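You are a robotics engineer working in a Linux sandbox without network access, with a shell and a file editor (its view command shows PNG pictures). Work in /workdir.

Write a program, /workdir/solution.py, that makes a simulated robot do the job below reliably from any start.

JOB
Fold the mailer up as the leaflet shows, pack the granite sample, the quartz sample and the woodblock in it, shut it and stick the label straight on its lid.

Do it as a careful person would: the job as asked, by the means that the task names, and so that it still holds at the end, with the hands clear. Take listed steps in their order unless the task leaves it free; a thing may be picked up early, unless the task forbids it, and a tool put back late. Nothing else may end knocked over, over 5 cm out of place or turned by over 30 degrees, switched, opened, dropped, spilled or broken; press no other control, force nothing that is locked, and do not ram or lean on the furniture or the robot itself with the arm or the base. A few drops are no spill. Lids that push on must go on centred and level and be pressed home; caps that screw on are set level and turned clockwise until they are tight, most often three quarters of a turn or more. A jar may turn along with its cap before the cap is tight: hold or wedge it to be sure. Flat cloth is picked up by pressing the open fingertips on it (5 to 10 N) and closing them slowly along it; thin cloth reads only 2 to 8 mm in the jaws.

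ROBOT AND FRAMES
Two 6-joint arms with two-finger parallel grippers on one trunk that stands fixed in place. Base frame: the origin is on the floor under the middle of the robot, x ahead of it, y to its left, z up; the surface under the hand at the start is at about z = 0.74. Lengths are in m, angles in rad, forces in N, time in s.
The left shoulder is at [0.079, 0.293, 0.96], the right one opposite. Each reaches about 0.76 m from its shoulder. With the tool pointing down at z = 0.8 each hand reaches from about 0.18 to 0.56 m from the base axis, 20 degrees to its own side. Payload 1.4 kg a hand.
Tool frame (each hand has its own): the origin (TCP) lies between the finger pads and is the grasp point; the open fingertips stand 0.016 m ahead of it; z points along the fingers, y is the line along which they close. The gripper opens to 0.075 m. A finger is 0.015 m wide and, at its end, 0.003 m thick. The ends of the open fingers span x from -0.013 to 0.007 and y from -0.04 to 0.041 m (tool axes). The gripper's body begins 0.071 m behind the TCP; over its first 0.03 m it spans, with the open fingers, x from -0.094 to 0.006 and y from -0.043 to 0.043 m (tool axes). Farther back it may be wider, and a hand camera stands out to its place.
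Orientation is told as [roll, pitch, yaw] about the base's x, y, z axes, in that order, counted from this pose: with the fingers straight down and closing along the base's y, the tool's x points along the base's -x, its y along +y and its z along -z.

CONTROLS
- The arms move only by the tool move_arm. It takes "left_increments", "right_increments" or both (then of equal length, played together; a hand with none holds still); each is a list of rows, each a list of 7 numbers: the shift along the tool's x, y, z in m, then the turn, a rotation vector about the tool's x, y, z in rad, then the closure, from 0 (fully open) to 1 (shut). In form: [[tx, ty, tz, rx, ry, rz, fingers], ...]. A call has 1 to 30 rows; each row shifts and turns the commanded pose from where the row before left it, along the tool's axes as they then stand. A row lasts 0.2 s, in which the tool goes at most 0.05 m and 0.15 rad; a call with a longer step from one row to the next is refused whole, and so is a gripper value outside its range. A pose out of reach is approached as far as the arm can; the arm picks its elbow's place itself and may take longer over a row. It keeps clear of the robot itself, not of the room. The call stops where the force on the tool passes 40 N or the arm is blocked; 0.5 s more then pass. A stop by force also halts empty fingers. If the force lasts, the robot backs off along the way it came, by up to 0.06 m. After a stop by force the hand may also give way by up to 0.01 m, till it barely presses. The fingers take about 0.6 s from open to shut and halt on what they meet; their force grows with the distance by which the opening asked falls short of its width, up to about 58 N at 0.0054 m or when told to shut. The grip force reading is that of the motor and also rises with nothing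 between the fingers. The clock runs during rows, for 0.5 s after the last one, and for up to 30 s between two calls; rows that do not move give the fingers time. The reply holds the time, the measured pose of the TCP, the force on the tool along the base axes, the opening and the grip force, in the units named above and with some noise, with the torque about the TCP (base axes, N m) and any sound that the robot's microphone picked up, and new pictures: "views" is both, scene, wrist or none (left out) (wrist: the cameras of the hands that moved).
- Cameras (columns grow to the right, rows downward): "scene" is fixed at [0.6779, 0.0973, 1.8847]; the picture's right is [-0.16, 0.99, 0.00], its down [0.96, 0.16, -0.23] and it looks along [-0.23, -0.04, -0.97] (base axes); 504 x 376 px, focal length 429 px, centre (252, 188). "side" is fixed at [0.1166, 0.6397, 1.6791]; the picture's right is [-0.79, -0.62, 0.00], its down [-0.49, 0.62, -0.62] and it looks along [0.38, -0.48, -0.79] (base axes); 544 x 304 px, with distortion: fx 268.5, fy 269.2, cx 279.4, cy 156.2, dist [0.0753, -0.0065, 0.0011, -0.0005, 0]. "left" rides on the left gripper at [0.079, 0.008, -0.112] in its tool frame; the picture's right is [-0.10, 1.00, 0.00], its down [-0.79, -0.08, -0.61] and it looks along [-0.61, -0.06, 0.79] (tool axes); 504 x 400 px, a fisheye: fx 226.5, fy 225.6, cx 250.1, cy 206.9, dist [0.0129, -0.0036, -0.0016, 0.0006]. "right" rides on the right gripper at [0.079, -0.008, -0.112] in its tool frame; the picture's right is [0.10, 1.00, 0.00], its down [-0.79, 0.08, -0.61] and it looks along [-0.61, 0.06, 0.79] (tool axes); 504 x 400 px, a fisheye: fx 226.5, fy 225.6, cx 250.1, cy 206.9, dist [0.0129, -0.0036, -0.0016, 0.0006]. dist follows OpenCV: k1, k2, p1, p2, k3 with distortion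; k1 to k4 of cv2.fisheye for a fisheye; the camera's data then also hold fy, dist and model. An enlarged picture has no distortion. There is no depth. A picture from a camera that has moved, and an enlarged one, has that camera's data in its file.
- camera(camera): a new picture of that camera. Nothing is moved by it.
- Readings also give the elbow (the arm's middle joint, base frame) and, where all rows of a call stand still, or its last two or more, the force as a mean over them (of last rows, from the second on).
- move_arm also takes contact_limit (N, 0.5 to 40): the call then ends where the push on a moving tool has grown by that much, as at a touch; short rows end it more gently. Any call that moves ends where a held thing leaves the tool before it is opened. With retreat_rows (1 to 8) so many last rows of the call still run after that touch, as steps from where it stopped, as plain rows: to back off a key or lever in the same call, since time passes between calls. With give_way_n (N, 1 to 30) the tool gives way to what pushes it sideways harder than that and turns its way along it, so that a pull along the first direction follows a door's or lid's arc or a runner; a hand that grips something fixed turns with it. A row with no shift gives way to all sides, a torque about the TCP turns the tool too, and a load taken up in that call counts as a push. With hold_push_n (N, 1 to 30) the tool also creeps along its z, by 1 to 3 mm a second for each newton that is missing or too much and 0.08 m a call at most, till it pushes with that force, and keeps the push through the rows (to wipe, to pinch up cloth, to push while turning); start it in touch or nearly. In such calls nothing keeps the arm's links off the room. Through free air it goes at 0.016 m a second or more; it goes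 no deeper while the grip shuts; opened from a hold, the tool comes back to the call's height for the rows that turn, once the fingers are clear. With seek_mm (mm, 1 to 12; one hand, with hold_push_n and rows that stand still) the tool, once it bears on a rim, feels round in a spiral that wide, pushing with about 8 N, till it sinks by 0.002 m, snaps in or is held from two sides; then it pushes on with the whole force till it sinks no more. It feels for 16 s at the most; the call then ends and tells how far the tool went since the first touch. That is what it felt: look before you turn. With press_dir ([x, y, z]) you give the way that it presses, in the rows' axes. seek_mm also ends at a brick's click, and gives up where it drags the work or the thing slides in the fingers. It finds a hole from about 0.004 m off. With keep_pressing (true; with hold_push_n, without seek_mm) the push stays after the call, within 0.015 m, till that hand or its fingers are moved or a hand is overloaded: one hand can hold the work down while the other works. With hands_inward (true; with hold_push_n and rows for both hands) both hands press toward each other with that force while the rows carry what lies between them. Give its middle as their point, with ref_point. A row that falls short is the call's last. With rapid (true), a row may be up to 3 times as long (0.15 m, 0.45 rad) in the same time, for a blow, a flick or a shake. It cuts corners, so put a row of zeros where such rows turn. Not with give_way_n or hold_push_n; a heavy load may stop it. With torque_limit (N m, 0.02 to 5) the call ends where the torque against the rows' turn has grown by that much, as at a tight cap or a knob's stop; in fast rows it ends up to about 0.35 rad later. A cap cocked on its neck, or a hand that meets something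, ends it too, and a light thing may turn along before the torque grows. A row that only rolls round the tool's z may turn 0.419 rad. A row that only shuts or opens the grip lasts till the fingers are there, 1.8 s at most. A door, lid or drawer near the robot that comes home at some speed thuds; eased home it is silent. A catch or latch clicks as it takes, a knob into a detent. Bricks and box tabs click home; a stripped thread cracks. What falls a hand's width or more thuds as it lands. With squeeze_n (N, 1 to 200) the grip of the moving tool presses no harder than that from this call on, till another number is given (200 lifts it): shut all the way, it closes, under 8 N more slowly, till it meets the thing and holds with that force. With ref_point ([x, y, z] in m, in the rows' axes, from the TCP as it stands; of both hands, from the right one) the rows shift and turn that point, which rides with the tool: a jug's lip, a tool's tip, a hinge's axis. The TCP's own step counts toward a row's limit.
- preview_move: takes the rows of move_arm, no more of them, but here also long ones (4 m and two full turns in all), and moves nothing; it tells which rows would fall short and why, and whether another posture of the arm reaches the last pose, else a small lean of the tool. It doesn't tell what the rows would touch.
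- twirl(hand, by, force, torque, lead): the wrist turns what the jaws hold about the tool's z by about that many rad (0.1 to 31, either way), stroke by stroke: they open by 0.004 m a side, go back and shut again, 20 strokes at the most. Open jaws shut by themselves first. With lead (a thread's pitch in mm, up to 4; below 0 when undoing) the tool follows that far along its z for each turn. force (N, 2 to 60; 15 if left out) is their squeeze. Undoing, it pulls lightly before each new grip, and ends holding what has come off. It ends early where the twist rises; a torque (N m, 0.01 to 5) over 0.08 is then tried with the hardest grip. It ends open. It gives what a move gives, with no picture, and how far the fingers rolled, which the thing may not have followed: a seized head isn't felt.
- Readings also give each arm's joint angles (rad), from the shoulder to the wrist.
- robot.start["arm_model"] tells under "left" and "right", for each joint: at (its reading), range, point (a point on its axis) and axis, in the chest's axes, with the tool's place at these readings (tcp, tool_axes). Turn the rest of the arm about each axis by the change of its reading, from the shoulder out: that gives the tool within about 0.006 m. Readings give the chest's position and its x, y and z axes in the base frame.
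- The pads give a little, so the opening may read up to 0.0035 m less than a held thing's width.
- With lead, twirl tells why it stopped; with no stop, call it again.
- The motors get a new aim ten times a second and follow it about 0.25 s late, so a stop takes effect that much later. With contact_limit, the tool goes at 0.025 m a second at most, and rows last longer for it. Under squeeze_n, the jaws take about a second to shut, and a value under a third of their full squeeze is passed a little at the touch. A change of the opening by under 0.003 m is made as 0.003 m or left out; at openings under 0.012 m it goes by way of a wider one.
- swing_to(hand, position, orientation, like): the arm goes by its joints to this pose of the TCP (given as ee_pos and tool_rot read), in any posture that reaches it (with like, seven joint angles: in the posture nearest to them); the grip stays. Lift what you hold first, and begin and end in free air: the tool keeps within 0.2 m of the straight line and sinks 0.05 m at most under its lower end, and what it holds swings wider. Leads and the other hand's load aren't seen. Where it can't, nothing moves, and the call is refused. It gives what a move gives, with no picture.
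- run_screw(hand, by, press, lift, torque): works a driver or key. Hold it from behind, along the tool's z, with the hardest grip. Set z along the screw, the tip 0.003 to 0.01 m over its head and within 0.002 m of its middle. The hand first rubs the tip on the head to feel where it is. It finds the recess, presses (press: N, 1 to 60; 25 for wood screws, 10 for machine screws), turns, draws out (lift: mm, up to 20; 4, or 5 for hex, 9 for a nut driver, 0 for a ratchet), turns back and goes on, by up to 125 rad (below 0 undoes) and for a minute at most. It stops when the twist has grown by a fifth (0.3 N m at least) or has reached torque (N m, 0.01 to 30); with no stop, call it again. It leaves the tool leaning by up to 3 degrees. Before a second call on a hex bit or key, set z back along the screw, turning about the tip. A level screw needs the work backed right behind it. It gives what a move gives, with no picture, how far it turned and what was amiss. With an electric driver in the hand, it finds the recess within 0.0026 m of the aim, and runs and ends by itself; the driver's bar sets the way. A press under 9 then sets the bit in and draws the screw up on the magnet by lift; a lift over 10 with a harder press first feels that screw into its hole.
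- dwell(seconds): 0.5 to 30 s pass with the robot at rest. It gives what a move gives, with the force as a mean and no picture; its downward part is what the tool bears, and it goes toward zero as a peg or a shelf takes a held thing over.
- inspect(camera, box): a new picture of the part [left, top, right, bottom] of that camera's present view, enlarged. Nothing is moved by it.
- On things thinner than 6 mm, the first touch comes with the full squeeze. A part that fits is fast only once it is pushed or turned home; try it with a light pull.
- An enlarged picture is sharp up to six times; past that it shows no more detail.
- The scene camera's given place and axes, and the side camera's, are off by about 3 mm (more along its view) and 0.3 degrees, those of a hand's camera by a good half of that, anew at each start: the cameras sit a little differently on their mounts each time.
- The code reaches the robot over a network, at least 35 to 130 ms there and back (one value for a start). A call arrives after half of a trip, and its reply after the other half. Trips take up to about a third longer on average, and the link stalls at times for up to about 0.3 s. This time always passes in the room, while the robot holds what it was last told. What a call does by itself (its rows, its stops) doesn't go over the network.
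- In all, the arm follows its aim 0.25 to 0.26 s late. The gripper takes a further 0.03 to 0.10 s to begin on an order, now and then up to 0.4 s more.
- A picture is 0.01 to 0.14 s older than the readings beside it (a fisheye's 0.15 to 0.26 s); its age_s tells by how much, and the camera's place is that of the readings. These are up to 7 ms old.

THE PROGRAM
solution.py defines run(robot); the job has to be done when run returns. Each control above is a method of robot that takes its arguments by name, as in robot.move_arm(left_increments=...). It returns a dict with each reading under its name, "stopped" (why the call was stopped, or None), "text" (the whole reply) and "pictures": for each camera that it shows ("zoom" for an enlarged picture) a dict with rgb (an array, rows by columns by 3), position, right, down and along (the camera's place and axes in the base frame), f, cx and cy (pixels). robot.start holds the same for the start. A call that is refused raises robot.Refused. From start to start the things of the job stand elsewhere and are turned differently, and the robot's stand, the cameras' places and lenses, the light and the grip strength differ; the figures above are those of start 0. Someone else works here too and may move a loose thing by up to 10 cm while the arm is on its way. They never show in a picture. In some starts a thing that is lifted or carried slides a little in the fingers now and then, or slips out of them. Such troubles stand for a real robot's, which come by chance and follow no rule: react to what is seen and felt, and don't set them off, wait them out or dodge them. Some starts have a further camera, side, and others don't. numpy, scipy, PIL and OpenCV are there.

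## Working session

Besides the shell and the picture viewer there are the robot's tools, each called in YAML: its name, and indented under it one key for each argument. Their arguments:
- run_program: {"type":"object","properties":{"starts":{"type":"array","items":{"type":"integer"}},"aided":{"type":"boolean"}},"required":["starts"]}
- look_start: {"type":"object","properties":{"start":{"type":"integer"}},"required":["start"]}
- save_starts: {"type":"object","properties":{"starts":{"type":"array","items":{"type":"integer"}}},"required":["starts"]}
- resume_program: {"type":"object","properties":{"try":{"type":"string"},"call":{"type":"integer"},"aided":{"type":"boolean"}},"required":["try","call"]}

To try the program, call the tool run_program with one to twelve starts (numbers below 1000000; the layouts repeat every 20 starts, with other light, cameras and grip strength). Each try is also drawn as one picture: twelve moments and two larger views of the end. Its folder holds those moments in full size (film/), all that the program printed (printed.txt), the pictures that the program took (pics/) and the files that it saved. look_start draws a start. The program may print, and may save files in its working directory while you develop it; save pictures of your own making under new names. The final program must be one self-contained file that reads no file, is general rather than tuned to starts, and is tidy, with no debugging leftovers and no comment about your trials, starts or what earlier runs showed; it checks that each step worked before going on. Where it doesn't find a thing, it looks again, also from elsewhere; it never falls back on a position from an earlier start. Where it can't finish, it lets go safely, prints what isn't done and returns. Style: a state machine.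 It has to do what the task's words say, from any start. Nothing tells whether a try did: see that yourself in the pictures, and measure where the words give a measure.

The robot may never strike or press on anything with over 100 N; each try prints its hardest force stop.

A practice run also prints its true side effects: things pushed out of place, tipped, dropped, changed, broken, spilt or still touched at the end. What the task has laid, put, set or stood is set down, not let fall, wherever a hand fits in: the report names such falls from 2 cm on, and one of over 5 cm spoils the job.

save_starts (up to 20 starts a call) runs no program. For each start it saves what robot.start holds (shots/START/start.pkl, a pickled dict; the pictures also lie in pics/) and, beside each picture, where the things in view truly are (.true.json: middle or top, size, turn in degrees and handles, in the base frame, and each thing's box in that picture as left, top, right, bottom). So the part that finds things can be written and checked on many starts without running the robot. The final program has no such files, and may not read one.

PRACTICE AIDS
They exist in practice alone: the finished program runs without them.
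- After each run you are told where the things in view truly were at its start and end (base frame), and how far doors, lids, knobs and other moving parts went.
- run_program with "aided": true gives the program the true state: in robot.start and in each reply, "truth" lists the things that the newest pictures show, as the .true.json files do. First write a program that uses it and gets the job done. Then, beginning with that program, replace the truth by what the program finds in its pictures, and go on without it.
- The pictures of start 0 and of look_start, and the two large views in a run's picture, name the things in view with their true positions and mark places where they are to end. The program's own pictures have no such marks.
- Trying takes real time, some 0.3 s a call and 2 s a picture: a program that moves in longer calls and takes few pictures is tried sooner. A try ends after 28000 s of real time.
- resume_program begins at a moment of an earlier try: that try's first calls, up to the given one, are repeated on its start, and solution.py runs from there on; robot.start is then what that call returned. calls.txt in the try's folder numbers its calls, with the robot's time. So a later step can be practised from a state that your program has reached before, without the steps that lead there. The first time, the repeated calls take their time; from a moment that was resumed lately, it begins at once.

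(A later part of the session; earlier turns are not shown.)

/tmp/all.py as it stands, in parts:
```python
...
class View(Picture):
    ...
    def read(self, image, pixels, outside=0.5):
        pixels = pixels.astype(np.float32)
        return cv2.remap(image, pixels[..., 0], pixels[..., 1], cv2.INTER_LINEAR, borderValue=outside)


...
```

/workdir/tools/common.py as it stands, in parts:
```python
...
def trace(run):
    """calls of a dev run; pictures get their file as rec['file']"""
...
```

run_program:
  starts: [1,4,6,7,9,10,11,13,15,16,17,19]
  aided: true

```text
start 1: the program ran to its end; ended at 79 s after 52 calls; force stops 0; side effects: none; picture: runs/047_start1/film.png
truly, at the start (base frame, m): mailer middle [0.349, 0.118, 0.741], turned -74.0 degrees; granite sample middle [0.378, 0.472, 0.749], turned 8.0 degrees; mailer inside top [0.353, 0.119, 0.743], turned -74.0 degrees; quartz sample middle [0.514, 0.456, 0.749], turned 43.0 degrees; woodblock middle [0.255, -0.219, 0.749], turned 59.0 degrees; label middle [0.393, -0.308, 0.815], turned -99.0 degrees; mailer right front ear middle [0.298, -0.028, 0.741], turned to -0.0 degrees (shut 90.0, open 0.0); mailer front wall middle [0.262, 0.093, 0.741], turned to 0.0 degrees (shut 90.0, open 0.0); mailer right outer wall middle [0.386, -0.012, 0.741], turned to -0.0 degrees (shut 90.0, open 0.0); mailer right wall top middle [0.395, -0.046, 0.741], turned to 0.0 degrees (shut 90.0, open 0.0); mailer right inner wall middle [0.405, -0.079, 0.741], turned to 0.0 degrees (shut 90.0, open 0.0); mailer left wall top middle [0.302, 0.281, 0.741], turned to 0.0 degrees (shut 90.0, open 0.0); mailer left inner wall middle [0.293, 0.314, 0.741], turned to 0.0 degrees (shut 90.0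, open 0.0); mailer left outer wall middle [0.312, 0.248, 0.741], turned to -0.0 degrees (shut 90.0, open 0.0); mailer left back ear middle [0.4, 0.264, 0.741], turned to 0.0 degrees (shut 90.0, open 0.0); mailer left front ear middle [0.229, 0.215, 0.741], turned to -0.0 degrees (shut 90.0, open 0.0)
truly, at the end (base frame, m): mailer middle [0.349, 0.118, 0.741], turned -74.0 degrees; granite sample middle [0.378, 0.472, 0.749], turned 8.0 degrees; mailer inside top [0.353, 0.119, 0.743], turned -74.0 degrees; quartz sample middle [0.514, 0.456, 0.749], turned 43.0 degrees; woodblock middle [0.255, -0.219, 0.749], turned 59.0 degrees; label middle [0.393, -0.308, 0.815], turned -99.0 degrees; label feeder middle [0.435, -0.315, 0.777], turned -99.0 degrees; mailer left inner wall middle [0.293, 0.314, 0.741], turned to 0.0 degrees (shut 90.0, open 0.0); mailer right inner wall middle [0.405, -0.079, 0.741], turned to 0.0 degrees (shut 90.0, open 0.0); mailer left wall top middle [0.302, 0.281, 0.741], turned to 0.0 degrees (shut 90.0, open 0.0); mailer right wall top middle [0.395, -0.046, 0.741], turned to 0.0 degrees (shut 90.0, open 0.0); mailer right front ear middle [0.298, -0.028, 0.741], turned to -0.0 degrees (shut 90.0, open 0.0); mailer left outer wall middle [0.312, 0.248, 0.741], turned to -0.0 degrees (shut 90.0, open 0.0); mailer left front ear middle [0.229, 0.215, 0.741], turned to -0.0 degrees (shut 90.0, open 0.0); mailer right outer wall middle [0.386, -0.012, 0.741], turned to -0.0 degrees (shut 90.0, open 0.0); mailer left back ear middle [0.4, 0.264, 0.741], turned to 0.0 degrees (shut 90.0, open 0.0)
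truly, parts that move: mailer right front ear turns from 90 (shut) to 0 (open) degrees: -0 at the start, -0 to -0 on the way, -0 at the end; mailer front wall turns from 90 (shut) to 0 (open) degrees: 0 at the start, 0 to 0 on the way, 0 at the end; mailer right outer wall turns from 90 (shut) to 0 (open) degrees: -0 at the start, -0 to -0 on the way, -0 at the end; mailer right wall top turns from 90 (shut) to 0 (open) degrees: 0 at the start, 0 to 0 on the way, 0 at the end; mailer right inner wall turns from 90 (shut) to 0 (open) degrees: 0 at the start, 0 to 0 on the way, 0 at the end; mailer left wall top turns from 90 (shut) to 0 (open) degrees: 0 at the start, 0 to 0 on the way, 0 at the end; mailer left inner wall turns from 90 (shut) to 0 (open) degrees: 0 at the start, 0 to 0 on the way, 0 at the end; mailer left outer wall turns from 90 (shut) to 0 (open) degrees: -0 at the start, -0 to -0 on the way, -0 at the end

start 4: the program ran to its end; ended at 80 s after 52 calls; force stops 0; side effects: none; picture: runs/047_start4/film.png
truly, at the start (base frame, m): mailer middle [0.474, -0.094, 0.741], turned 31.0 degrees; granite sample middle [0.406, 0.335, 0.749], turned 153.0 degrees; mailer inside top [0.472, -0.091, 0.743], turned 31.0 degrees; quartz sample middle [0.504, 0.324, 0.749], turned -141.0 degrees; woodblock middle [0.451, -0.375, 0.749], turned 160.0 degrees; label middle [0.636, -0.391, 0.815], turned -65.0 degrees; mailer left wall top middle [0.329, -0.182, 0.741], turned to -0.0 degrees (shut 90.0, open 0.0); mailer left outer wall middle [0.358, -0.164, 0.741], turned to -0.0 degrees (shut 90.0, open 0.0); mailer left inner wall middle [0.299, -0.2, 0.741], turned to -0.0 degrees (shut 90.0, open 0.0); mailer left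 front ear middle [0.412, -0.236, 0.741], turned to -0.0 degrees (shut 90.0, open 0.0); mailer left back ear middle [0.32, -0.083, 0.741], turned to 0.0 degrees (shut 90.0, open 0.0); mailer front wall middle [0.521, -0.171, 0.741], turned to 0.0 degrees (shut 90.0, open 0.0); mailer left lid wing middle [0.282, 0.0, 0.741], turned to 0.0 degrees (shut 90.0, open 0.0); mailer back wall middle [0.427, -0.017, 0.741], turned to -0.0 degrees (shut 90.0, open 0.0); mailer tuck flap middle [0.337, 0.132, 0.741], turned to -0.0 degrees (shut 90.0, open 0.0); mailer lid middle [0.381, 0.059, 0.741], turned to -0.0 degrees (shut 90.0, open 0.0)
truly, at the end (base frame, m): mailer middle [0.474, -0.094, 0.741], turned 31.0 degrees; granite sample middle [0.406, 0.335, 0.749], turned 153.0 degrees; mailer inside top [0.472, -0.091, 0.743], turned 31.0 degrees; quartz sample middle [0.504, 0.324, 0.749], turned -141.0 degrees; woodblock middle [0.451, -0.375, 0.749], turned 160.0 degrees; label middle [0.636, -0.391, 0.815], turned -65.0 degrees; label feeder middle [0.674, -0.373, 0.777], turned -65.0 degrees; mailer left front ear middle [0.412, -0.236, 0.741], turned to -0.0 degrees (shut 90.0, open 0.0); mailer front wall middle [0.521, -0.171, 0.741], turned to 0.0 degrees (shut 90.0, open 0.0); mailer right front ear middle [0.628, -0.105, 0.741], turned to -0.0 degrees (shut 90.0, open 0.0); mailer left outer wall middle [0.358, -0.164, 0.741], turned to -0.0 degrees (shut 90.0, open 0.0); mailer left wall top middle [0.329, -0.182, 0.741], turned to -0.0 degrees (shut 90.0, open 0.0); mailer left inner wall middle [0.299, -0.2, 0.741], turned to -0.0 degrees (shut 90.0, open 0.0); mailer tuck flap middle [0.337, 0.132, 0.741], turned to -0.0 degrees (shut 90.0, open 0.0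); mailer right outer wall middle [0.59, -0.024, 0.741], turned to -0.0 degrees (shut 90.0, open 0.0); mailer right wall top middle [0.619, -0.006, 0.741], turned to 0.0 degrees (shut 90.0, open 0.0)
truly, parts that move: mailer left wall top turns from 90 (shut) to 0 (open) degrees: -0 at the start, -0 to -0 on the way, -0 at the end; mailer left outer wall turns from 90 (shut) to 0 (open) degrees: -0 at the start, -0 to -0 on the way, -0 at the end; mailer left inner wall turns from 90 (shut) to 0 (open) degrees: -0 at the start, -0 to -0 on the way, -0 at the end; mailer left front ear turns from 90 (shut) to 0 (open) degrees: -0 at the start, -0 to -0 on the way, -0 at the end; mailer left back ear turns from 90 (shut) to 0 (open) degrees: 0 at the start, 0 to 0 on the way, 0 at the end; mailer front wall turns from 90 (shut) to 0 (open) degrees: 0 at the start, 0 to 0 on the way, 0 at the end; mailer left lid wing turns from 90 (shut) to 0 (open) degrees: 0 at the start, 0 to 0 on the way, 0 at the end; mailer back wall turns from 90 (shut) to 0 (open) degrees: -0 at the start, -0 to -0 on the way, -0 at the end

start 6: the program ran to its end; ended at 82 s after 52 calls; force stops 0; side effects: none; picture: runs/047_start6/film.png
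truly, at the start (base frame, m): mailer middle [0.49, -0.028, 0.741], turned 14.0 degrees; granite sample middle [0.292, 0.241, 0.749], turned 67.0 degrees; mailer inside top [0.489, -0.024, 0.743], turned 14.0 degrees; quartz sample middle [0.397, 0.41, 0.749], turned 116.0 degrees; woodblock middle [0.268, -0.184, 0.749], turned 28.0 degrees; label middle [0.44, -0.254, 0.815], turned -98.0 degrees; mailer left wall top middle [0.325, -0.07, 0.741], turned to 0.0 degrees (shut 90.0, open 0.0); mailer left inner wall middle [0.292, -0.078, 0.741], turned to 0.0 degrees (shut 90.0, open 0.0); mailer left outer wall middle [0.359, -0.061, 0.741], turned to -0.0 degrees (shut 90.0, open 0.0); mailer left lid wing middle [0.334, 0.118, 0.741], turned to 0.0 degrees (shut 90.0, open 0.0); mailer tuck flap middle [0.425, 0.228, 0.741], turned to -0.0 degrees (shut 90.0, open 0.0); mailer left front ear middle [0.389, -0.146, 0.741], turned to -0.0 degrees (shut 90.0, open 0.0); mailer lid middle [0.446, 0.146, 0.741], turned to -0.0 degrees (shut 90.0, open 0.0); mailer left back ear middle [0.346, 0.027, 0.741], turned to 0.0 degrees (shut 90.0, open 0.0); mailer back wall middle [0.468, 0.06, 0.741], turned to -0.0 degrees (shut 90.0, open 0.0); mailer front wall middle [0.512, -0.116, 0.741], turned to 0.0 degrees (shut 90.0, open 0.0)
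truly, at the end (base frame, m): mailer middle [0.49, -0.028, 0.741], turned 14.0 degrees; granite sample middle [0.292, 0.241, 0.749], turned 67.0 degrees; mailer inside top [0.489, -0.024, 0.743], turned 14.0 degrees; quartz sample middle [0.397, 0.41, 0.749], turned 116.0 degrees; woodblock middle [0.268, -0.184, 0.749], turned 28.0 degrees; label middle [0.44, -0.254, 0.815], turned -98.0 degrees; label feeder middle [0.483, -0.26, 0.777], turned -98.0 degrees; mailer left front ear middle [0.389, -0.146, 0.741], turned to -0.0 degrees (shut 90.0, open 0.0); mailer left wall top middle [0.325, -0.07, 0.741], turned to 0.0 degrees (shut 90.0, open 0.0); mailer left outer wall middle [0.359, -0.061, 0.741], turned to -0.0 degrees (shut 90.0, open 0.0); mailer left inner wall middle [0.292, -0.078, 0.741], turned to 0.0 degrees (shut 90.0, open 0.0); mailer front wall middle [0.512, -0.116, 0.741], turned to 0.0 degrees (shut 90.0, open 0.0); mailer left back ear middle [0.346, 0.027, 0.741], turned to 0.0 degrees (shut 90.0, open 0.0); mailer right front ear middle [0.634, -0.084, 0.741], turned to -0.0 degrees (shut 90.0, open 0.0); mailer back wall middle [0.468, 0.06, 0.741], turned to -0.0 degrees (shut 90.0, open 0.0); mailer right outer wall middle [0.621, 0.005, 0.741], turned to -0.0 degrees (shut 90.0, open 0.0)
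truly, parts that move: mailer left wall top turns from 90 (shut) to 0 (open) degrees: 0 at the start, 0 to 0 on the way, 0 at the end; mailer left inner wall turns from 90 (shut) to 0 (open) degrees: 0 at the start, 0 to 0 on the way, 0 at the end; mailer left outer wall turns from 90 (shut) to 0 (open) degrees: -0 at the start, -0 to -0 on the way, -0 at the end; mailer left lid wing turns from 90 (shut) to 0 (open) degrees: 0 at the start, 0 to 0 on the way, 0 at the end; mailer tuck flap turns from 90 (shut) to 0 (open) degrees: -0 at the start, -0 to -0 on the way, -0 at the end; mailer left front ear turns from 90 (shut) to 0 (open) degrees: -0 at the start, -0 to -0 on the way, -0 at the end; mailer lid turns from 90 (shut) to 0 (open) degrees: -0 at the start, -0 to -0 on the way, -0 at the end; mailer left back ear turns from 90 (shut) to 0 (open) degrees: 0 at the start, 0 to 0 on the way, 0 at the end

start 7: the program ran to its end; ended at 79 s after 52 calls; force stops 0; side effects: none; picture: runs/047_start7/film.png
truly, at the start (base frame, m): mailer middle [0.469, 0.162, 0.741], turned -138.0 degrees; granite sample middle [0.524, 0.361, 0.749], turned 75.0 degrees; mailer inside top [0.471, 0.159, 0.743], turned -138.0 degrees; quartz sample middle [0.349, 0.425, 0.749], turned -122.0 degrees; woodblock middle [0.387, -0.16, 0.749], turned 75.0 degrees; label middle [0.478, -0.271, 0.815], turned -88.0 degrees; mailer right inner wall middle [0.318, 0.024, 0.741], turned to 0.0 degrees (shut 90.0, open 0.0); mailer right wall top middle [0.343, 0.047, 0.741], turned to 0.0 degrees (shut 90.0, open 0.0); mailer right front ear middle [0.315, 0.142, 0.741], turned to -0.0 degrees (shut 90.0, open 0.0); mailer right outer wall middle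 [0.369, 0.071, 0.741], turned to -0.0 degrees (shut 90.0, open 0.0); mailer right back ear middle [0.436, 0.011, 0.741], turned to 0.0 degrees (shut 90.0, open 0.0); mailer front wall middle [0.408, 0.228, 0.741], turned to 0.0 degrees (shut 90.0, open 0.0); mailer right lid wing middle [0.505, -0.049, 0.741], turned to 0.0 degrees (shut 90.0, open 0.0); mailer left front ear middle [0.502, 0.313, 0.741], turned to -0.0 degrees (shut 90.0, open 0.0); mailer back wall middle [0.53, 0.095, 0.741], turned to -0.0 degrees (shut 90.0, open 0.0); mailer left outer wall middle [0.568, 0.253, 0.741], turned to -0.0 degrees (shut 90.0, open 0.0)
truly, at the end (base frame, m): mailer middle [0.469, 0.162, 0.741], turned -138.0 degrees; granite sample middle [0.524, 0.361, 0.749], turned 75.0 degrees; mailer inside top [0.471, 0.159, 0.743], turned -138.0 degrees; quartz sample middle [0.349, 0.425, 0.749], turned -122.0 degrees; woodblock middle [0.387, -0.16, 0.749], turned 75.0 degrees; label middle [0.478, -0.271, 0.815], turned -88.0 degrees; label feeder middle [0.521, -0.269, 0.777], turned -88.0 degrees; mailer right lid wing middle [0.505, -0.049, 0.741], turned to 0.0 degrees (shut 90.0, open 0.0); mailer right back ear middle [0.436, 0.011, 0.741], turned to 0.0 degrees (shut 90.0, open 0.0); mailer right inner wall middle [0.318, 0.024, 0.741], turned to 0.0 degrees (shut 90.0, open 0.0); mailer right wall top middle [0.343, 0.047, 0.741], turned to 0.0 degrees (shut 90.0, open 0.0); mailer front wall middle [0.408, 0.228, 0.741], turned to 0.0 degrees (shut 90.0, open 0.0); mailer tuck flap middle [0.647, -0.034, 0.741], turned to -0.0 degrees (shut 90.0, open 0.0); mailer right outer wall middle [0.369, 0.071, 0.741], turned to -0.0 degrees (shut 90.0, open 0.0);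 mailer lid middle [0.59, 0.029, 0.741], turned to -0.0 degrees (shut 90.0, open 0.0); mailer left front ear middle [0.502, 0.313, 0.741], turned to -0.0 degrees (shut 90.0, open 0.0)
truly, parts that move: mailer right inner wall turns from 90 (shut) to 0 (open) degrees: 0 at the start, 0 to 0 on the way, 0 at the end; mailer right wall top turns from 90 (shut) to 0 (open) degrees: 0 at the start, 0 to 0 on the way, 0 at the end; mailer right front ear turns from 90 (shut) to 0 (open) degrees: -0 at the start, -0 to -0 on the way, -0 at the end; mailer right outer wall turns from 90 (shut) to 0 (open) degrees: -0 at the start, -0 to -0 on the way, -0 at the end; mailer right back ear turns from 90 (shut) to 0 (open) degrees: 0 at the start, 0 to 0 on the way, 0 at the end; mailer front wall turns from 90 (shut) to 0 (open) degrees: 0 at the start, 0 to 0 on the way, 0 at the end; mailer right lid wing turns from 90 (shut) to 0 (open) degrees: 0 at the start, 0 to 0 on the way, 0 at the end; mailer left front ear turns from 90 (shut) to 0 (open) degrees: -0 at the start, -0 to -0 on the way, -0 at the end

start 9: the program ran to its end; ended at 76 s after 52 calls; force stops 0; side effects: none; picture: runs/047_start9/film.png
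truly, at the start (base frame, m): mailer middle [0.451, 0.098, 0.741], turned -47.0 degrees; granite sample middle [0.338, 0.438, 0.749], turned -150.0 degrees; mailer inside top [0.454, 0.101, 0.743], turned -47.0 degrees; quartz sample middle [0.46, 0.427, 0.749], turned 153.0 degrees; woodblock middle [0.455, -0.282, 0.749], turned 39.0 degrees; label middle [0.532, -0.187, 0.815], turned -95.0 degrees; mailer left wall top middle [0.336, 0.223, 0.741], turned to 0.0 degrees (shut 90.0, open 0.0); mailer left outer wall middle [0.36, 0.197, 0.741], turned to -0.0 degrees (shut 90.0, open 0.0); mailer left inner wall middle [0.313, 0.248, 0.741], turned to 0.0 degrees (shut 90.0, open 0.0); mailer left front ear middle [0.3, 0.13, 0.741], turned to -0.0 degrees (shut 90.0, open 0.0); mailer left back ear middle [0.431, 0.251, 0.741], turned to 0.0 degrees (shut 90.0, open 0.0); mailer front wall middle [0.385, 0.037, 0.741], turned to 0.0 degrees (shut 90.0, open 0.0); mailer back wall middle [0.518, 0.159, 0.741], turned to -0.0 degrees (shut 90.0, open 0.0); mailer left lid wing middle [0.505, 0.305, 0.741], turned to 0.0 degrees (shut 90.0, open 0.0); mailer lid middle [0.583, 0.22, 0.741], turned to -0.0 degrees (shut 90.0, open 0.0); mailer right outer wall middle [0.543, -0.001, 0.741], turned to -0.0 degrees (shut 90.0, open 0.0)
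truly, at the end (base frame, m): mailer middle [0.451, 0.098, 0.741], turned -47.0 degrees; granite sample middle [0.338, 0.438, 0.749], turned -150.0 degrees; mailer inside top [0.454, 0.101, 0.743], turned -47.0 degrees; quartz sample middle [0.46, 0.427, 0.749], turned 153.0 degrees; woodblock middle [0.455, -0.282, 0.749], turned 39.0 degrees; label middle [0.532, -0.187, 0.815], turned -95.0 degrees; label feeder middle [0.575, -0.191, 0.777], turned -95.0 degrees; mailer right front ear middle [0.472, -0.055, 0.741], turned to -0.0 degrees (shut 90.0, open 0.0); mailer right inner wall middle [0.59, -0.052, 0.741], turned to 0.0 degrees (shut 90.0, open 0.0); mailer right wall top middle [0.567, -0.027, 0.741], turned to 0.0 degrees (shut 90.0, open 0.0); mailer right outer wall middle [0.543, -0.001, 0.741], turned to -0.0 degrees (shut 90.0, open 0.0); mailer front wall middle [0.385, 0.037, 0.741], turned to 0.0 degrees (shut 90.0, open 0.0); mailer left inner wall middle [0.313, 0.248, 0.741], turned to 0.0 degrees (shut 90.0, open 0.0); mailer right back ear middle [0.603, 0.066, 0.741], turned to 0.0 degrees (shut 90.0, open 0.0); mailer left wall top middle [0.336, 0.223, 0.741], turned to 0.0 degrees (shut 90.0, open 0.0); mailer left outer wall middle [0.36, 0.197, 0.741], turned to -0.0 degrees (shut 90.0, open 0.0)
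truly, parts that move: mailer left wall top turns from 90 (shut) to 0 (open) degrees: 0 at the start, 0 to 0 on the way, 0 at the end; mailer left outer wall turns from 90 (shut) to 0 (open) degrees: -0 at the start, -0 to -0 on the way, -0 at the end; mailer left inner wall turns from 90 (shut) to 0 (open) degrees: 0 at the start, 0 to 0 on the way, 0 at the end; mailer left front ear turns from 90 (shut) to 0 (open) degrees: -0 at the start, -0 to -0 on the way, -0 at the end; mailer left back ear turns from 90 (shut) to 0 (open) degrees: 0 at the start, 0 to 0 on the way, 0 at the end; mailer front wall turns from 90 (shut) to 0 (open) degrees: 0 at the start, 0 to 0 on the way, 0 at the end; mailer back wall turns from 90 (shut) to 0 (open) degrees: -0 at the start, -0 to -0 on the way, -0 at the end; mailer left lid wing turns from 90 (shut) to 0 (open) degrees: 0 at the start, 0 to 0 on the way, 0 at the end

start 10: the program ran to its end; ended at 74 s after 52 calls; force stops 0; side effects: none; picture: runs/047_start10/film.png
truly, at the start (base frame, m): mailer middle [0.453, 0.157, 0.741], turned 49.0 degrees; granite sample middle [0.602, 0.427, 0.749], turned -116.0 degrees; mailer inside top [0.45, 0.16, 0.743], turned 49.0 degrees; quartz sample middle [0.326, 0.418, 0.749], turned -109.0 degrees; woodblock middle [0.386, -0.279, 0.749], turned 125.0 degrees; label middle [0.546, -0.13, 0.815], turned -98.0 degrees; mailer lid middle [0.318, 0.275, 0.741], turned to -0.0 degrees (shut 90.0, open 0.0); mailer tuck flap middle [0.253, 0.331, 0.741], turned to -0.0 degrees (shut 90.0, open 0.0); mailer right lid wing middle [0.393, 0.363, 0.741], turned to 0.0 degrees (shut 90.0, open 0.0); mailer back wall middle [0.384, 0.217, 0.741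], turned to -0.0 degrees (shut 90.0, open 0.0); mailer left lid wing middle [0.241, 0.189, 0.741], turned to 0.0 degrees (shut 90.0, open 0.0); mailer right back ear middle [0.469, 0.311, 0.741], turned to 0.0 degrees (shut 90.0, open 0.0); mailer left back ear middle [0.302, 0.121, 0.741], turned to 0.0 degrees (shut 90.0, open 0.0); mailer right outer wall middle [0.542, 0.259, 0.741], turned to -0.0 degrees (shut 90.0, open 0.0); mailer left outer wall middle [0.364, 0.056, 0.741], turned to -0.0 degrees (shut 90.0, open 0.0); mailer right wall top middle [0.564, 0.285, 0.741], turned to 0.0 degrees (shut 90.0, open 0.0)
truly, at the end (base frame, m): mailer middle [0.453, 0.157, 0.741], turned 49.0 degrees; granite sample middle [0.602, 0.427, 0.749], turned -116.0 degrees; mailer inside top [0.45, 0.16, 0.743], turned 49.0 degrees; quartz sample middle [0.326, 0.418, 0.749], turned -109.0 degrees; woodblock middle [0.386, -0.279, 0.749], turned 125.0 degrees; label middle [0.546, -0.13, 0.815], turned -98.0 degrees; label feeder middle [0.589, -0.136, 0.777], turned -98.0 degrees; mailer left front ear middle [0.437, 0.003, 0.741], turned to -0.0 degrees (shut 90.0, open 0.0); mailer left inner wall middle [0.318, 0.003, 0.741], turned to 0.0 degrees (shut 90.0, open 0.0); mailer left wall top middle [0.341, 0.029, 0.741], turned to 0.0 degrees (shut 90.0, open 0.0); mailer tuck flap middle [0.253, 0.331, 0.741], turned to -0.0 degrees (shut 90.0, open 0.0); mailer left outer wall middle [0.364, 0.056, 0.741], turned to -0.0 degrees (shut 90.0, open 0.0); mailer front wall middle [0.521, 0.098, 0.741], turned to 0.0 degrees (shut 90.0, open 0.0); mailer right lid wing middle [0.393, 0.363, 0.741], turned to 0.0 degrees (shut 90.0, open 0.0); mailer lid middle [0.318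, 0.275, 0.741], turned to -0.0 degrees (shut 90.0, open 0.0); mailer left back ear middle [0.302, 0.121, 0.741], turned to 0.0 degrees (shut 90.0, open 0.0)
truly, parts that move: mailer lid turns from 90 (shut) to 0 (open) degrees: -0 at the start, -0 to -0 on the way, -0 at the end; mailer tuck flap turns from 90 (shut) to 0 (open) degrees: -0 at the start, -0 to -0 on the way, -0 at the end; mailer right lid wing turns from 90 (shut) to 0 (open) degrees: 0 at the start, 0 to 0 on the way, 0 at the end; mailer back wall turns from 90 (shut) to 0 (open) degrees: -0 at the start, -0 to -0 on the way, -0 at the end; mailer left lid wing turns from 90 (shut) to 0 (open) degrees: 0 at the start, 0 to 0 on the way, 0 at the end; mailer right back ear turns from 90 (shut) to 0 (open) degrees: 0 at the start, 0 to 0 on the way, 0 at the end; mailer left back ear turns from 90 (shut) to 0 (open) degrees: 0 at the start, 0 to 0 on the way, 0 at the end; mailer right outer wall turns from 90 (shut) to 0 (open) degrees: -0 at the start, -0 to -0 on the way, -0 at the end

start 11: the program ran to its end; ended at 76 s after 52 calls; force stops 0; side effects: none; picture: runs/047_start11/film.png
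truly, at the start (base frame, m): mailer middle [0.448, 0.02, 0.741], turned -151.0 degrees; granite sample middle [0.585, 0.385, 0.749], turned 67.0 degrees; mailer inside top [0.45, 0.016, 0.743], turned -151.0 degrees; quartz sample middle [0.431, 0.405, 0.749], turned -141.0 degrees; woodblock middle [0.37, -0.315, 0.749], turned 72.0 degrees; label middle [0.478, -0.414, 0.815], turned -81.0 degrees; mailer right wall top middle [0.299, -0.062, 0.741], turned to -0.0 degrees (shut 90.0, open 0.0); mailer right inner wall middle [0.269, -0.079, 0.741], turned to 0.0 degrees (shut 90.0, open 0.0); mailer right back ear middle [0.38, -0.119, 0.741], turned to 0.0 degrees (shut 90.0, open 0.0); mailer right outer wall middle [0.33, -0.045, 0.741], turned to -0.0 degrees (shut 90.0, open 0.0); mailer right front ear middle [0.294, 0.037, 0.741], turned to -0.0 degrees (shut 90.0, open 0.0); mailer right lid wing middle [0.434, -0.194, 0.741], turned to 0.0 degrees (shut 90.0, open 0.0); mailer front wall middle [0.405, 0.099, 0.741], turned to 0.0 degrees (shut 90.0, open 0.0); mailer back wall middle [0.492, -0.06, 0.741], turned to -0.0 degrees (shut 90.0, open 0.0); mailer lid middle [0.535, -0.137, 0.741], turned to -0.0 degrees (shut 90.0, open 0.0); mailer left front ear middle [0.516, 0.159, 0.741], turned to -0.0 degrees (shut 90.0, open 0.0)
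truly, at the end (base frame, m): mailer middle [0.448, 0.02, 0.741], turned -151.0 degrees; granite sample middle [0.585, 0.385, 0.749], turned 67.0 degrees; mailer inside top [0.45, 0.016, 0.743], turned -151.0 degrees; quartz sample middle [0.431, 0.405, 0.749], turned -141.0 degrees; woodblock middle [0.37, -0.315, 0.749], turned 72.0 degrees; label middle [0.478, -0.414, 0.815], turned -81.0 degrees; label feeder middle [0.52, -0.407, 0.777], turned -81.0 degrees; mailer right lid wing middle [0.434, -0.194, 0.741], turned to 0.0 degrees (shut 90.0, open 0.0); mailer tuck flap middle [0.576, -0.212, 0.741], turned to -0.0 degrees (shut 90.0, open 0.0); mailer right back ear middle [0.38, -0.119, 0.741], turned to 0.0 degrees (shut 90.0, open 0.0); mailer lid middle [0.535, -0.137, 0.741], turned to -0.0 degrees (shut 90.0, open 0.0); mailer back wall middle [0.492, -0.06, 0.741], turned to -0.0 degrees (shut 90.0, open 0.0); mailer right inner wall middle [0.269, -0.079, 0.741], turned to 0.0 degrees (shut 90.0, open 0.0); mailer right wall top middle [0.299, -0.062, 0.741], turned to -0.0 degrees (shut 90.0, open 0.0); mailer right outer wall middle [0.33, -0.045, 0.741], turned to -0.0 degrees (shut 90.0, open 0.0); mailer left lid wing middle [0.636, -0.082, 0.741], turned to 0.0 degrees (shut 90.0, open 0.0)
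truly, parts that move: mailer right wall top turns from 90 (shut) to 0 (open) degrees: -0 at the start, -0 to -0 on the way, -0 at the end; mailer right inner wall turns from 90 (shut) to 0 (open) degrees: 0 at the start, 0 to 0 on the way, 0 at the end; mailer right back ear turns from 90 (shut) to 0 (open) degrees: 0 at the start, 0 to 0 on the way, 0 at the end; mailer right outer wall turns from 90 (shut) to 0 (open) degrees: -0 at the start, -0 to -0 on the way, -0 at the end; mailer right front ear turns from 90 (shut) to 0 (open) degrees: -0 at the start, -0 to -0 on the way, -0 at the end; mailer right lid wing turns from 90 (shut) to 0 (open) degrees: 0 at the start, 0 to 0 on the way, 0 at the end; mailer front wall turns from 90 (shut) to 0 (open) degrees: 0 at the start, 0 to 0 on the way, 0 at the end; mailer back wall turns from 90 (shut) to 0 (open) degrees: -0 at the start, -0 to -0 on the way, -0 at the end

start 13: the program ran to its end; ended at 77 s after 52 calls; force stops 0; side effects: none; picture: runs/047_start13/film.png
truly, at the start (base frame, m): mailer middle [0.451, 0.333, 0.741], turned 157.0 degrees; granite sample middle [0.544, 0.53, 0.749], turned -96.0 degrees; mailer inside top [0.45, 0.33, 0.743], turned 157.0 degrees; quartz sample middle [0.65, 0.425, 0.749], turned 12.0 degrees; woodblock middle [0.44, -0.259, 0.749], turned -174.0 degrees; label middle [0.656, -0.085, 0.815], turned -107.0 degrees; mailer right back ear middle [0.301, 0.3, 0.741], turned to 0.0 degrees (shut 90.0, open 0.0); mailer right outer wall middle [0.327, 0.385, 0.741], turned to -0.0 degrees (shut 90.0, open 0.0); mailer right lid wing middle [0.275, 0.212, 0.741], turned to 0.0 degrees (shut 90.0, open 0.0); mailer right wall top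 middle [0.295, 0.399, 0.741], turned to -0.0 degrees (shut 90.0, open 0.0); mailer back wall middle [0.416, 0.25, 0.741], turned to -0.0 degrees (shut 90.0, open 0.0); mailer right inner wall middle [0.263, 0.412, 0.741], turned to -0.0 degrees (shut 90.0, open 0.0); mailer lid middle [0.382, 0.168, 0.741], turned to -0.0 degrees (shut 90.0, open 0.0); mailer right front ear middle [0.369, 0.464, 0.741], turned to -0.0 degrees (shut 90.0, open 0.0); mailer front wall middle [0.486, 0.417, 0.741], turned to 0.0 degrees (shut 90.0, open 0.0); mailer tuck flap middle [0.349, 0.089, 0.741], turned to -0.0 degrees (shut 90.0, open 0.0)
truly, at the end (base frame, m): mailer middle [0.451, 0.333, 0.741], turned 157.0 degrees; granite sample middle [0.544, 0.53, 0.749], turned -96.0 degrees; mailer inside top [0.45, 0.33, 0.743], turned 157.0 degrees; quartz sample middle [0.65, 0.425, 0.749], turned 12.0 degrees; woodblock middle [0.44, -0.259, 0.749], turned -174.0 degrees; label middle [0.656, -0.085, 0.815], turned -107.0 degrees; label feeder middle [0.698, -0.097, 0.777], turned -107.0 degrees; mailer right inner wall middle [0.263, 0.412, 0.741], turned to -0.0 degrees (shut 90.0, open 0.0); mailer right wall top middle [0.295, 0.399, 0.741], turned to -0.0 degrees (shut 90.0, open 0.0); mailer right outer wall middle [0.327, 0.385, 0.741], turned to -0.0 degrees (shut 90.0, open 0.0); mailer left lid wing middle [0.488, 0.123, 0.741], turned to 0.0 degrees (shut 90.0, open 0.0); mailer right front ear middle [0.369, 0.464, 0.741], turned to -0.0 degrees (shut 90.0, open 0.0); mailer right back ear middle [0.301, 0.3, 0.741], turned to 0.0 degrees (shut 90.0, open 0.0); mailer left back ear middle [0.533, 0.202, 0.741], turned to 0.0 degrees (shut 90.0, open 0.0); mailer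 tuck flap middle [0.349, 0.089, 0.741], turned to -0.0 degrees (shut 90.0, open 0.0); mailer right lid wing middle [0.275, 0.212, 0.741], turned to 0.0 degrees (shut 90.0, open 0.0)
truly, parts that move: mailer right back ear turns from 90 (shut) to 0 (open) degrees: 0 at the start, 0 to 0 on the way, 0 at the end; mailer right outer wall turns from 90 (shut) to 0 (open) degrees: -0 at the start, -0 to -0 on the way, -0 at the end; mailer right lid wing turns from 90 (shut) to 0 (open) degrees: 0 at the start, 0 to 0 on the way, 0 at the end; mailer right wall top turns from 90 (shut) to 0 (open) degrees: -0 at the start, -0 to -0 on the way, -0 at the end; mailer back wall turns from 90 (shut) to 0 (open) degrees: -0 at the start, -0 to -0 on the way, -0 at the end; mailer right inner wall turns from 90 (shut) to 0 (open) degrees: -0 at the start, -0 to -0 on the way, -0 at the end; mailer lid turns from 90 (shut) to 0 (open) degrees: -0 at the start, -0 to -0 on the way, -0 at the end; mailer right front ear turns from 90 (shut) to 0 (open) degrees: -0 at the start, -0 to -0 on the way, -0 at the end

start 15: the program ran to its end; ended at 76 s after 52 calls; force stops 0; side effects: none; picture: runs/047_start15/film.png
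truly, at the start (base frame, m): mailer middle [0.497, 0.134, 0.741], turned 164.0 degrees; granite sample middle [0.667, 0.324, 0.749], turned 136.0 degrees; mailer inside top [0.496, 0.13, 0.743], turned 164.0 degrees; quartz sample middle [0.407, 0.306, 0.749], turned -77.0 degrees; woodblock middle [0.508, -0.275, 0.749], turned -91.0 degrees; label middle [0.705, -0.188, 0.815], turned -81.0 degrees; mailer right lid wing middle [0.336, -0.008, 0.741], turned to 0.0 degrees (shut 90.0, open 0.0); mailer tuck flap middle [0.424, -0.121, 0.741], turned to -0.0 degrees (shut 90.0, open 0.0); mailer lid middle [0.447, -0.039, 0.741], turned to -0.0 degrees (shut 90.0, open 0.0); mailer right back ear middle [0.351, 0.083, 0.741], turned to 0.0 degrees (shut 90.0, open 0.0); mailer back wall middle [0.472, 0.047, 0.741], turned to -0.0 degrees (shut 90.0, open 0.0); mailer left lid wing middle [0.558, -0.071, 0.741], turned to 0.0 degrees (shut 90.0, open 0.0); mailer right outer wall middle [0.367, 0.171, 0.741], turned to -0.0 degrees (shut 90.0, open 0.0); mailer right wall top middle [0.333, 0.181, 0.741], turned to -0.0 degrees (shut 90.0, open 0.0); mailer right inner wall middle [0.3, 0.19, 0.741], turned to -0.0 degrees (shut 90.0, open 0.0); mailer left back ear middle [0.594, 0.014, 0.741], turned to 0.0 degrees (shut 90.0, open 0.0)
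truly, at the end (base frame, m): mailer middle [0.497, 0.134, 0.741], turned 164.0 degrees; granite sample middle [0.667, 0.324, 0.749], turned 136.0 degrees; mailer inside top [0.496, 0.13, 0.743], turned 164.0 degrees; quartz sample middle [0.407, 0.306, 0.749], turned -77.0 degrees; woodblock middle [0.508, -0.275, 0.749], turned -91.0 degrees; label middle [0.705, -0.188, 0.815], turned -81.0 degrees; label feeder middle [0.747, -0.181, 0.777], turned -81.0 degrees; mailer left lid wing middle [0.558, -0.071, 0.741], turned to 0.0 degrees (shut 90.0, open 0.0); mailer left back ear middle [0.594, 0.014, 0.741], turned to 0.0 degrees (shut 90.0, open 0.0); mailer tuck flap middle [0.424, -0.121, 0.741], turned to -0.0 degrees (shut 90.0, open 0.0); mailer lid middle [0.447, -0.039, 0.741], turned to -0.0 degrees (shut 90.0, open 0.0); mailer left inner wall middle [0.693, 0.078, 0.741], turned to 0.0 degrees (shut 90.0, open 0.0); mailer left wall top middle [0.66, 0.087, 0.741], turned to 0.0 degrees (shut 90.0, open 0.0); mailer back wall middle [0.472, 0.047, 0.741], turned to -0.0 degrees (shut 90.0, open 0.0); mailer left outer wall middle [0.626, 0.097, 0.741], turned to -0.0 degrees (shut 90.0, open 0.0); mailer right front ear middle [0.4, 0.254, 0.741], turned to -0.0 degrees (shut 90.0, open 0.0)
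truly, parts that move: mailer right lid wing turns from 90 (shut) to 0 (open) degrees: 0 at the start, 0 to 0 on the way, 0 at the end; mailer tuck flap turns from 90 (shut) to 0 (open) degrees: -0 at the start, -0 to -0 on the way, -0 at the end; mailer lid turns from 90 (shut) to 0 (open) degrees: -0 at the start, -0 to -0 on the way, -0 at the end; mailer right back ear turns from 90 (shut) to 0 (open) degrees: 0 at the start, 0 to 0 on the way, 0 at the end; mailer back wall turns from 90 (shut) to 0 (open) degrees: -0 at the start, -0 to -0 on the way, -0 at the end; mailer left lid wing turns from 90 (shut) to 0 (open) degrees: 0 at the start, 0 to 0 on the way, 0 at the end; mailer right outer wall turns from 90 (shut) to 0 (open) degrees: -0 at the start, -0 to -0 on the way, -0 at the end; mailer right wall top turns from 90 (shut) to 0 (open) degrees: -0 at the start, -0 to -0 on the way, -0 at the end

start 16: the program ran to its end; ended at 77 s after 52 calls; force stops 0; side effects: none; picture: runs/047_start16/film.png
truly, at the start (base frame, m): mailer middle [0.352, 0.002, 0.741], turned 29.0 degrees; granite sample middle [0.365, 0.371, 0.749], turned 68.0 degrees; mailer inside top [0.35, 0.006, 0.743], turned 29.0 degrees; quartz sample middle [0.526, 0.446, 0.749], turned -139.0 degrees; woodblock middle [0.308, -0.274, 0.749], turned -148.0 degrees; label middle [0.411, -0.256, 0.815], turned -63.0 degrees; mailer left front ear middle [0.284, -0.137, 0.741], turned to -0.0 degrees (shut 90.0, open 0.0); mailer front wall middle [0.395, -0.077, 0.741], turned to 0.0 degrees (shut 90.0, open 0.0); mailer left outer wall middle [0.234, -0.062, 0.741], turned to -0.0 degrees (shut 90.0, open 0.0); mailer left wall top middle [0.203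, -0.079, 0.741], turned to -0.0 degrees (shut 90.0, open 0.0); mailer right lid wing middle [0.367, 0.216, 0.741], turned to 0.0 degrees (shut 90.0, open 0.0); mailer left inner wall middle [0.173, -0.096, 0.741], turned to -0.0 degrees (shut 90.0, open 0.0); mailer left back ear middle [0.199, 0.02, 0.741], turned to 0.0 degrees (shut 90.0, open 0.0); mailer lid middle [0.266, 0.16, 0.741], turned to -0.0 degrees (shut 90.0, open 0.0); mailer back wall middle [0.309, 0.082, 0.741], turned to -0.0 degrees (shut 90.0, open 0.0); mailer tuck flap middle [0.225, 0.235, 0.741], turned to -0.0 degrees (shut 90.0, open 0.0)
truly, at the end (base frame, m): mailer middle [0.352, 0.002, 0.741], turned 29.0 degrees; granite sample middle [0.365, 0.371, 0.749], turned 68.0 degrees; mailer inside top [0.35, 0.006, 0.743], turned 29.0 degrees; quartz sample middle [0.526, 0.446, 0.749], turned -139.0 degrees; woodblock middle [0.308, -0.274, 0.749], turned -148.0 degrees; label middle [0.411, -0.256, 0.815], turned -63.0 degrees; label feeder middle [0.45, -0.237, 0.777], turned -63.0 degrees; mailer left front ear middle [0.284, -0.137, 0.741], turned to -0.0 degrees (shut 90.0, open 0.0); mailer front wall middle [0.395, -0.077, 0.741], turned to 0.0 degrees (shut 90.0, open 0.0); mailer left outer wall middle [0.234, -0.062, 0.741], turned to -0.0 degrees (shut 90.0, open 0.0); mailer left wall top middle [0.203, -0.079, 0.741], turned to -0.0 degrees (shut 90.0, open 0.0); mailer tuck flap middle [0.225, 0.235, 0.741], turned to -0.0 degrees (shut 90.0, open 0.0); mailer left inner wall middle [0.173, -0.096, 0.741], turned to -0.0 degrees (shut 90.0, open 0.0); mailer right front ear middle [0.506, -0.016, 0.741], turned to -0.0 degrees (shut 90.0, open 0.0); mailer right lid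 wing middle [0.367, 0.216, 0.741], turned to 0.0 degrees (shut 90.0, open 0.0); mailer lid middle [0.266, 0.16, 0.741], turned to -0.0 degrees (shut 90.0, open 0.0)
truly, parts that move: mailer left front ear turns from 90 (shut) to 0 (open) degrees: -0 at the start, -0 to -0 on the way, -0 at the end; mailer front wall turns from 90 (shut) to 0 (open) degrees: 0 at the start, 0 to 0 on the way, 0 at the end; mailer left outer wall turns from 90 (shut) to 0 (open) degrees: -0 at the start, -0 to -0 on the way, -0 at the end; mailer left wall top turns from 90 (shut) to 0 (open) degrees: -0 at the start, -0 to -0 on the way, -0 at the end; mailer right lid wing turns from 90 (shut) to 0 (open) degrees: 0 at the start, 0 to 0 on the way, 0 at the end; mailer left inner wall turns from 90 (shut) to 0 (open) degrees: -0 at the start, -0 to -0 on the way, -0 at the end; mailer left back ear turns from 90 (shut) to 0 (open) degrees: 0 at the start, 0 to 0 on the way, 0 at the end; mailer lid turns from 90 (shut) to 0 (open) degrees: -0 at the start, -0 to -0 on the way, -0 at the end

start 17: the program ran to its end; ended at 81 s after 52 calls; force stops 0; side effects: none; picture: runs/047_start17/film.png
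truly, at the start (base frame, m): mailer middle [0.449, 0.017, 0.741], turned -102.0 degrees; granite sample middle [0.299, 0.302, 0.749], turned 5.0 degrees; mailer inside top [0.453, 0.017, 0.743], turned -102.0 degrees; quartz sample middle [0.437, 0.355, 0.749], turned 76.0 degrees; woodblock middle [0.316, -0.298, 0.749], turned 171.0 degrees; label middle [0.524, -0.238, 0.815], turned -121.0 degrees; mailer left front ear middle [0.388, 0.16, 0.741], turned to -0.0 degrees (shut 90.0, open 0.0); mailer right front ear middle [0.335, -0.087, 0.741], turned to -0.0 degrees (shut 90.0, open 0.0); mailer left outer wall middle [0.477, 0.149, 0.741], turned to -0.0 degrees (shut 90.0, open 0.0); mailer left wall top middle [0.485, 0.183, 0.741], turned to 0.0 degrees (shut 90.0, open 0.0); mailer front wall middle [0.361, 0.036, 0.741], turned to 0.0 degrees (shut 90.0, open 0.0); mailer left inner wall middle [0.492, 0.217, 0.741], turned to 0.0 degrees (shut 90.0, open 0.0); mailer right outer wall middle [0.42, -0.115, 0.741], turned to -0.0 degrees (shut 90.0, open 0.0); mailer right wall top middle [0.413, -0.149, 0.741], turned to 0.0 degrees (shut 90.0, open 0.0); mailer right inner wall middle [0.406, -0.182, 0.741], turned to 0.0 degrees (shut 90.0, open 0.0); mailer left back ear middle [0.563, 0.122, 0.741], turned to 0.0 degrees (shut 90.0, open 0.0)
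truly, at the end (base frame, m): mailer middle [0.449, 0.017, 0.741], turned -102.0 degrees; granite sample middle [0.299, 0.302, 0.749], turned 5.0 degrees; mailer inside top [0.453, 0.017, 0.743], turned -102.0 degrees; quartz sample middle [0.437, 0.355, 0.749], turned 76.0 degrees; woodblock middle [0.316, -0.298, 0.749], turned 171.0 degrees; label middle [0.524, -0.238, 0.815], turned -121.0 degrees; mailer right inner wall middle [0.406, -0.182, 0.741], turned to 0.0 degrees (shut 90.0, open 0.0); mailer right wall top middle [0.413, -0.149, 0.741], turned to 0.0 degrees (shut 90.0, open 0.0); label feeder middle [0.561, -0.26, 0.777], turned -121.0 degrees; mailer right back ear middle [0.509, -0.125, 0.741], turned to 0.0 degrees (shut 90.0, open 0.0); mailer right outer wall middle [0.42, -0.115, 0.741], turned to -0.0 degrees (shut 90.0, open 0.0); mailer right lid wing middle [0.601, -0.133, 0.741], turned to 0.0 degrees (shut 90.0, open 0.0); mailer right front ear middle [0.335, -0.087, 0.741], turned to -0.0 degrees (shut 90.0, open 0.0); mailer back wall middle [0.538, -0.002, 0.741], turned to -0.0 degrees (shut 90.0, open 0.0); mailer lid middle [0.624, -0.02, 0.741], turned to -0.0 degrees (shut 90.0, open 0.0); mailer front wall middle [0.361, 0.036, 0.741], turned to 0.0 degrees (shut 90.0, open 0.0)
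truly, parts that move: mailer left front ear turns from 90 (shut) to 0 (open) degrees: -0 at the start, -0 to -0 on the way, -0 at the end; mailer right front ear turns from 90 (shut) to 0 (open) degrees: -0 at the start, -0 to -0 on the way, -0 at the end; mailer left outer wall turns from 90 (shut) to 0 (open) degrees: -0 at the start, -0 to -0 on the way, -0 at the end; mailer left wall top turns from 90 (shut) to 0 (open) degrees: 0 at the start, 0 to 0 on the way, 0 at the end; mailer front wall turns from 90 (shut) to 0 (open) degrees: 0 at the start, 0 to 0 on the way, 0 at the end; mailer left inner wall turns from 90 (shut) to 0 (open) degrees: 0 at the start, 0 to 0 on the way, 0 at the end; mailer right outer wall turns from 90 (shut) to 0 (open) degrees: -0 at the start, -0 to -0 on the way, -0 at the end; mailer right wall top turns from 90 (shut) to 0 (open) degrees: 0 at the start, 0 to 0 on the way, 0 at the end

start 19: the program ran to its end; ended at 75 s after 52 calls; force stops 0; side effects: none; picture: runs/047_start19/film.png
truly, at the start (base frame, m): mailer middle [0.417, 0.177, 0.741], turned 137.0 degrees; granite sample middle [0.337, 0.403, 0.749], turned 135.0 degrees; mailer inside top [0.414, 0.174, 0.743], turned 137.0 degrees; quartz sample middle [0.489, 0.382, 0.749], turned -50.0 degrees; woodblock middle [0.323, -0.201, 0.749], turned -46.0 degrees; label middle [0.493, -0.218, 0.815], turned -81.0 degrees; mailer tuck flap middle [0.235, -0.015, 0.741], turned to -0.0 degrees (shut 90.0, open 0.0); mailer right outer wall middle [0.319, 0.27, 0.741], turned to -0.0 degrees (shut 90.0, open 0.0); mailer right wall top middle [0.294, 0.294, 0.741], turned to 0.0 degrees (shut 90.0, open 0.0); mailer lid middle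 [0.294, 0.046, 0.741], turned to -0.0 degrees (shut 90.0, open 0.0); mailer right front ear middle [0.387, 0.328, 0.741], turned to -0.0 degrees (shut 90.0, open 0.0); mailer right inner wall middle [0.269, 0.317, 0.741], turned to 0.0 degrees (shut 90.0, open 0.0); mailer left lid wing middle [0.377, -0.033, 0.741], turned to 0.0 degrees (shut 90.0, open 0.0); mailer right back ear middle [0.264, 0.199, 0.741], turned to 0.0 degrees (shut 90.0, open 0.0); mailer back wall middle [0.355, 0.111, 0.741], turned to -0.0 degrees (shut 90.0, open 0.0); mailer right lid wing middle [0.209, 0.125, 0.741], turned to 0.0 degrees (shut 90.0, open 0.0)
truly, at the end (base frame, m): mailer middle [0.417, 0.177, 0.741], turned 137.0 degrees; granite sample middle [0.337, 0.403, 0.749], turned 135.0 degrees; mailer inside top [0.414, 0.174, 0.743], turned 137.0 degrees; quartz sample middle [0.489, 0.382, 0.749], turned -50.0 degrees; woodblock middle [0.323, -0.201, 0.749], turned -46.0 degrees; label middle [0.493, -0.218, 0.815], turned -81.0 degrees; label feeder middle [0.536, -0.211, 0.777], turned -81.0 degrees; mailer left lid wing middle [0.377, -0.033, 0.741], turned to 0.0 degrees (shut 90.0, open 0.0); mailer right inner wall middle [0.269, 0.317, 0.741], turned to 0.0 degrees (shut 90.0, open 0.0); mailer right wall top middle [0.294, 0.294, 0.741], turned to 0.0 degrees (shut 90.0, open 0.0); mailer left back ear middle [0.447, 0.025, 0.741], turned to 0.0 degrees (shut 90.0, open 0.0); mailer right outer wall middle [0.319, 0.27, 0.741], turned to -0.0 degrees (shut 90.0, open 0.0); mailer right front ear middle [0.387, 0.328, 0.741], turned to -0.0 degrees (shut 90.0, open 0.0); mailer tuck flap middle [0.235, -0.015, 0.741], turned to -0.0 degrees (shut 90.0, open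 0.0); mailer lid middle [0.294, 0.046, 0.741], turned to -0.0 degrees (shut 90.0, open 0.0); mailer left inner wall middle [0.565, 0.036, 0.741], turned to 0.0 degrees (shut 90.0, open 0.0)
truly, parts that move: mailer tuck flap turns from 90 (shut) to 0 (open) degrees: -0 at the start, -0 to -0 on the way, -0 at the end; mailer right outer wall turns from 90 (shut) to 0 (open) degrees: -0 at the start, -0 to -0 on the way, -0 at the end; mailer right wall top turns from 90 (shut) to 0 (open) degrees: 0 at the start, 0 to 0 on the way, 0 at the end; mailer lid turns from 90 (shut) to 0 (open) degrees: -0 at the start, -0 to -0 on the way, -0 at the end; mailer right front ear turns from 90 (shut) to 0 (open) degrees: -0 at the start, -0 to -0 on the way, -0 at the end; mailer right inner wall turns from 90 (shut) to 0 (open) degrees: 0 at the start, 0 to 0 on the way, 0 at the end; mailer left lid wing turns from 90 (shut) to 0 (open) degrees: 0 at the start, 0 to 0 on the way, 0 at the end; mailer right back ear turns from 90 (shut) to 0 (open) degrees: 0 at the start, 0 to 0 on the way, 0 at the end
```

```bash
cd /workdir; rm over.py; cat runs/047_start{1,15,13,16}/log.txt | cut -c1-150; ls runs/047_start1/pics | tr '\n' ' '; python - <<'E'
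exec(open('/workdir/tools/common.py').read())
tr=trace('047_start1');print([(n,r['call'],r['cams']) for n,r in tr.items() if r['cams']])
E
```

```text
== survey #0 t0
== calibrate #3 t5
== to_edge #31 t49
granite sample 0.022000000000000002 37
quartz sample 0.022000000000000002 40
woodblock -0.025451018136092542 43
label 40 20 49 [-4.3 -1.2 -0.3]
== survey #0 t0
== calibrate #3 t4
== to_edge #31 t48
granite sample 0.0038117728327854935 37
quartz sample 0.022000000000000002 40
woodblock 0.022000000000000002 43
label 25 20 49 [0.8 1.2 1.1]
== survey #0 t0
== calibrate #3 t4
== to_edge #31 t47
granite sample 0.022000000000000002 37
quartz sample -0.5172857142857142 40
woodblock 0.016014172169000838 43
label 25 10 49 [-0.1  2.1  0. ]
== survey #0 t0
== calibrate #3 t5
== to_edge #31 t49
granite sample 0.022000000000000002 37
quartz sample 0.022000000000000002 40
woodblock -0.007507778031876936 43
label 60 10 49 [-4.1  0.7 -2.6]
000_left.json 000_left.png 000_right.json 000_right.png 000_scene.json 000_scene.png 000_side.json 000_side.png 002_scene.json 002_scene.png 004_zoom.json 004_zoom.png 006_left.json 006_left.png 009_left.json 009_left.png 011_left.json 011_left.png 014_left.json 014_left.png 016_left.json 016_left.png 019_left.json 019_left.png 023_right.json 023_right.png 025_right.json 025_right.png 028_right.json 028_right.png 030_right.json 030_right.png 032_right.json 032_right.png 035_right.json 035_right.png 039_scene.json 039_scene.png 040_zoom.json 040_zoom.png 041_zoom.json 041_zoom.png 042_zoom.json 042_zoom.png 044_left.json 044_left.png 049_left.json 049_left.png 052_right.json 052_right.png 058_right.json 058_right.png 060_right.json 060_right.png 061_zoom.json 061_zoom.png [(2, 'camera', ['scene']), (4, 'inspect', ['zoom']), (6, 'camera', ['left']), (8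, 'camera', ['left']), (10, 'camera', ['left']), (12, 'camera', ['left']), (14, 'camera', ['left']), (16, 'camera', ['left']), (19, 'camera', ['right']), (21, 'camera', ['right']), (23, 'camera', ['right']), (25, 'camera', ['right']), (27, 'camera', ['right']), (29, 'camera', ['right']), (32, 'camera', ['scene']), (33, 'inspect', ['zoom']), (34, 'inspect', ['zoom']), (35, 'inspect', ['zoom']), (37, 'camera', ['left']), (40, 'camera', ['left']), (43, 'camera', ['right']), (47, 'camera', ['right']), (49, 'camera', ['right']), (50, 'inspect', ['zoom'])]
```

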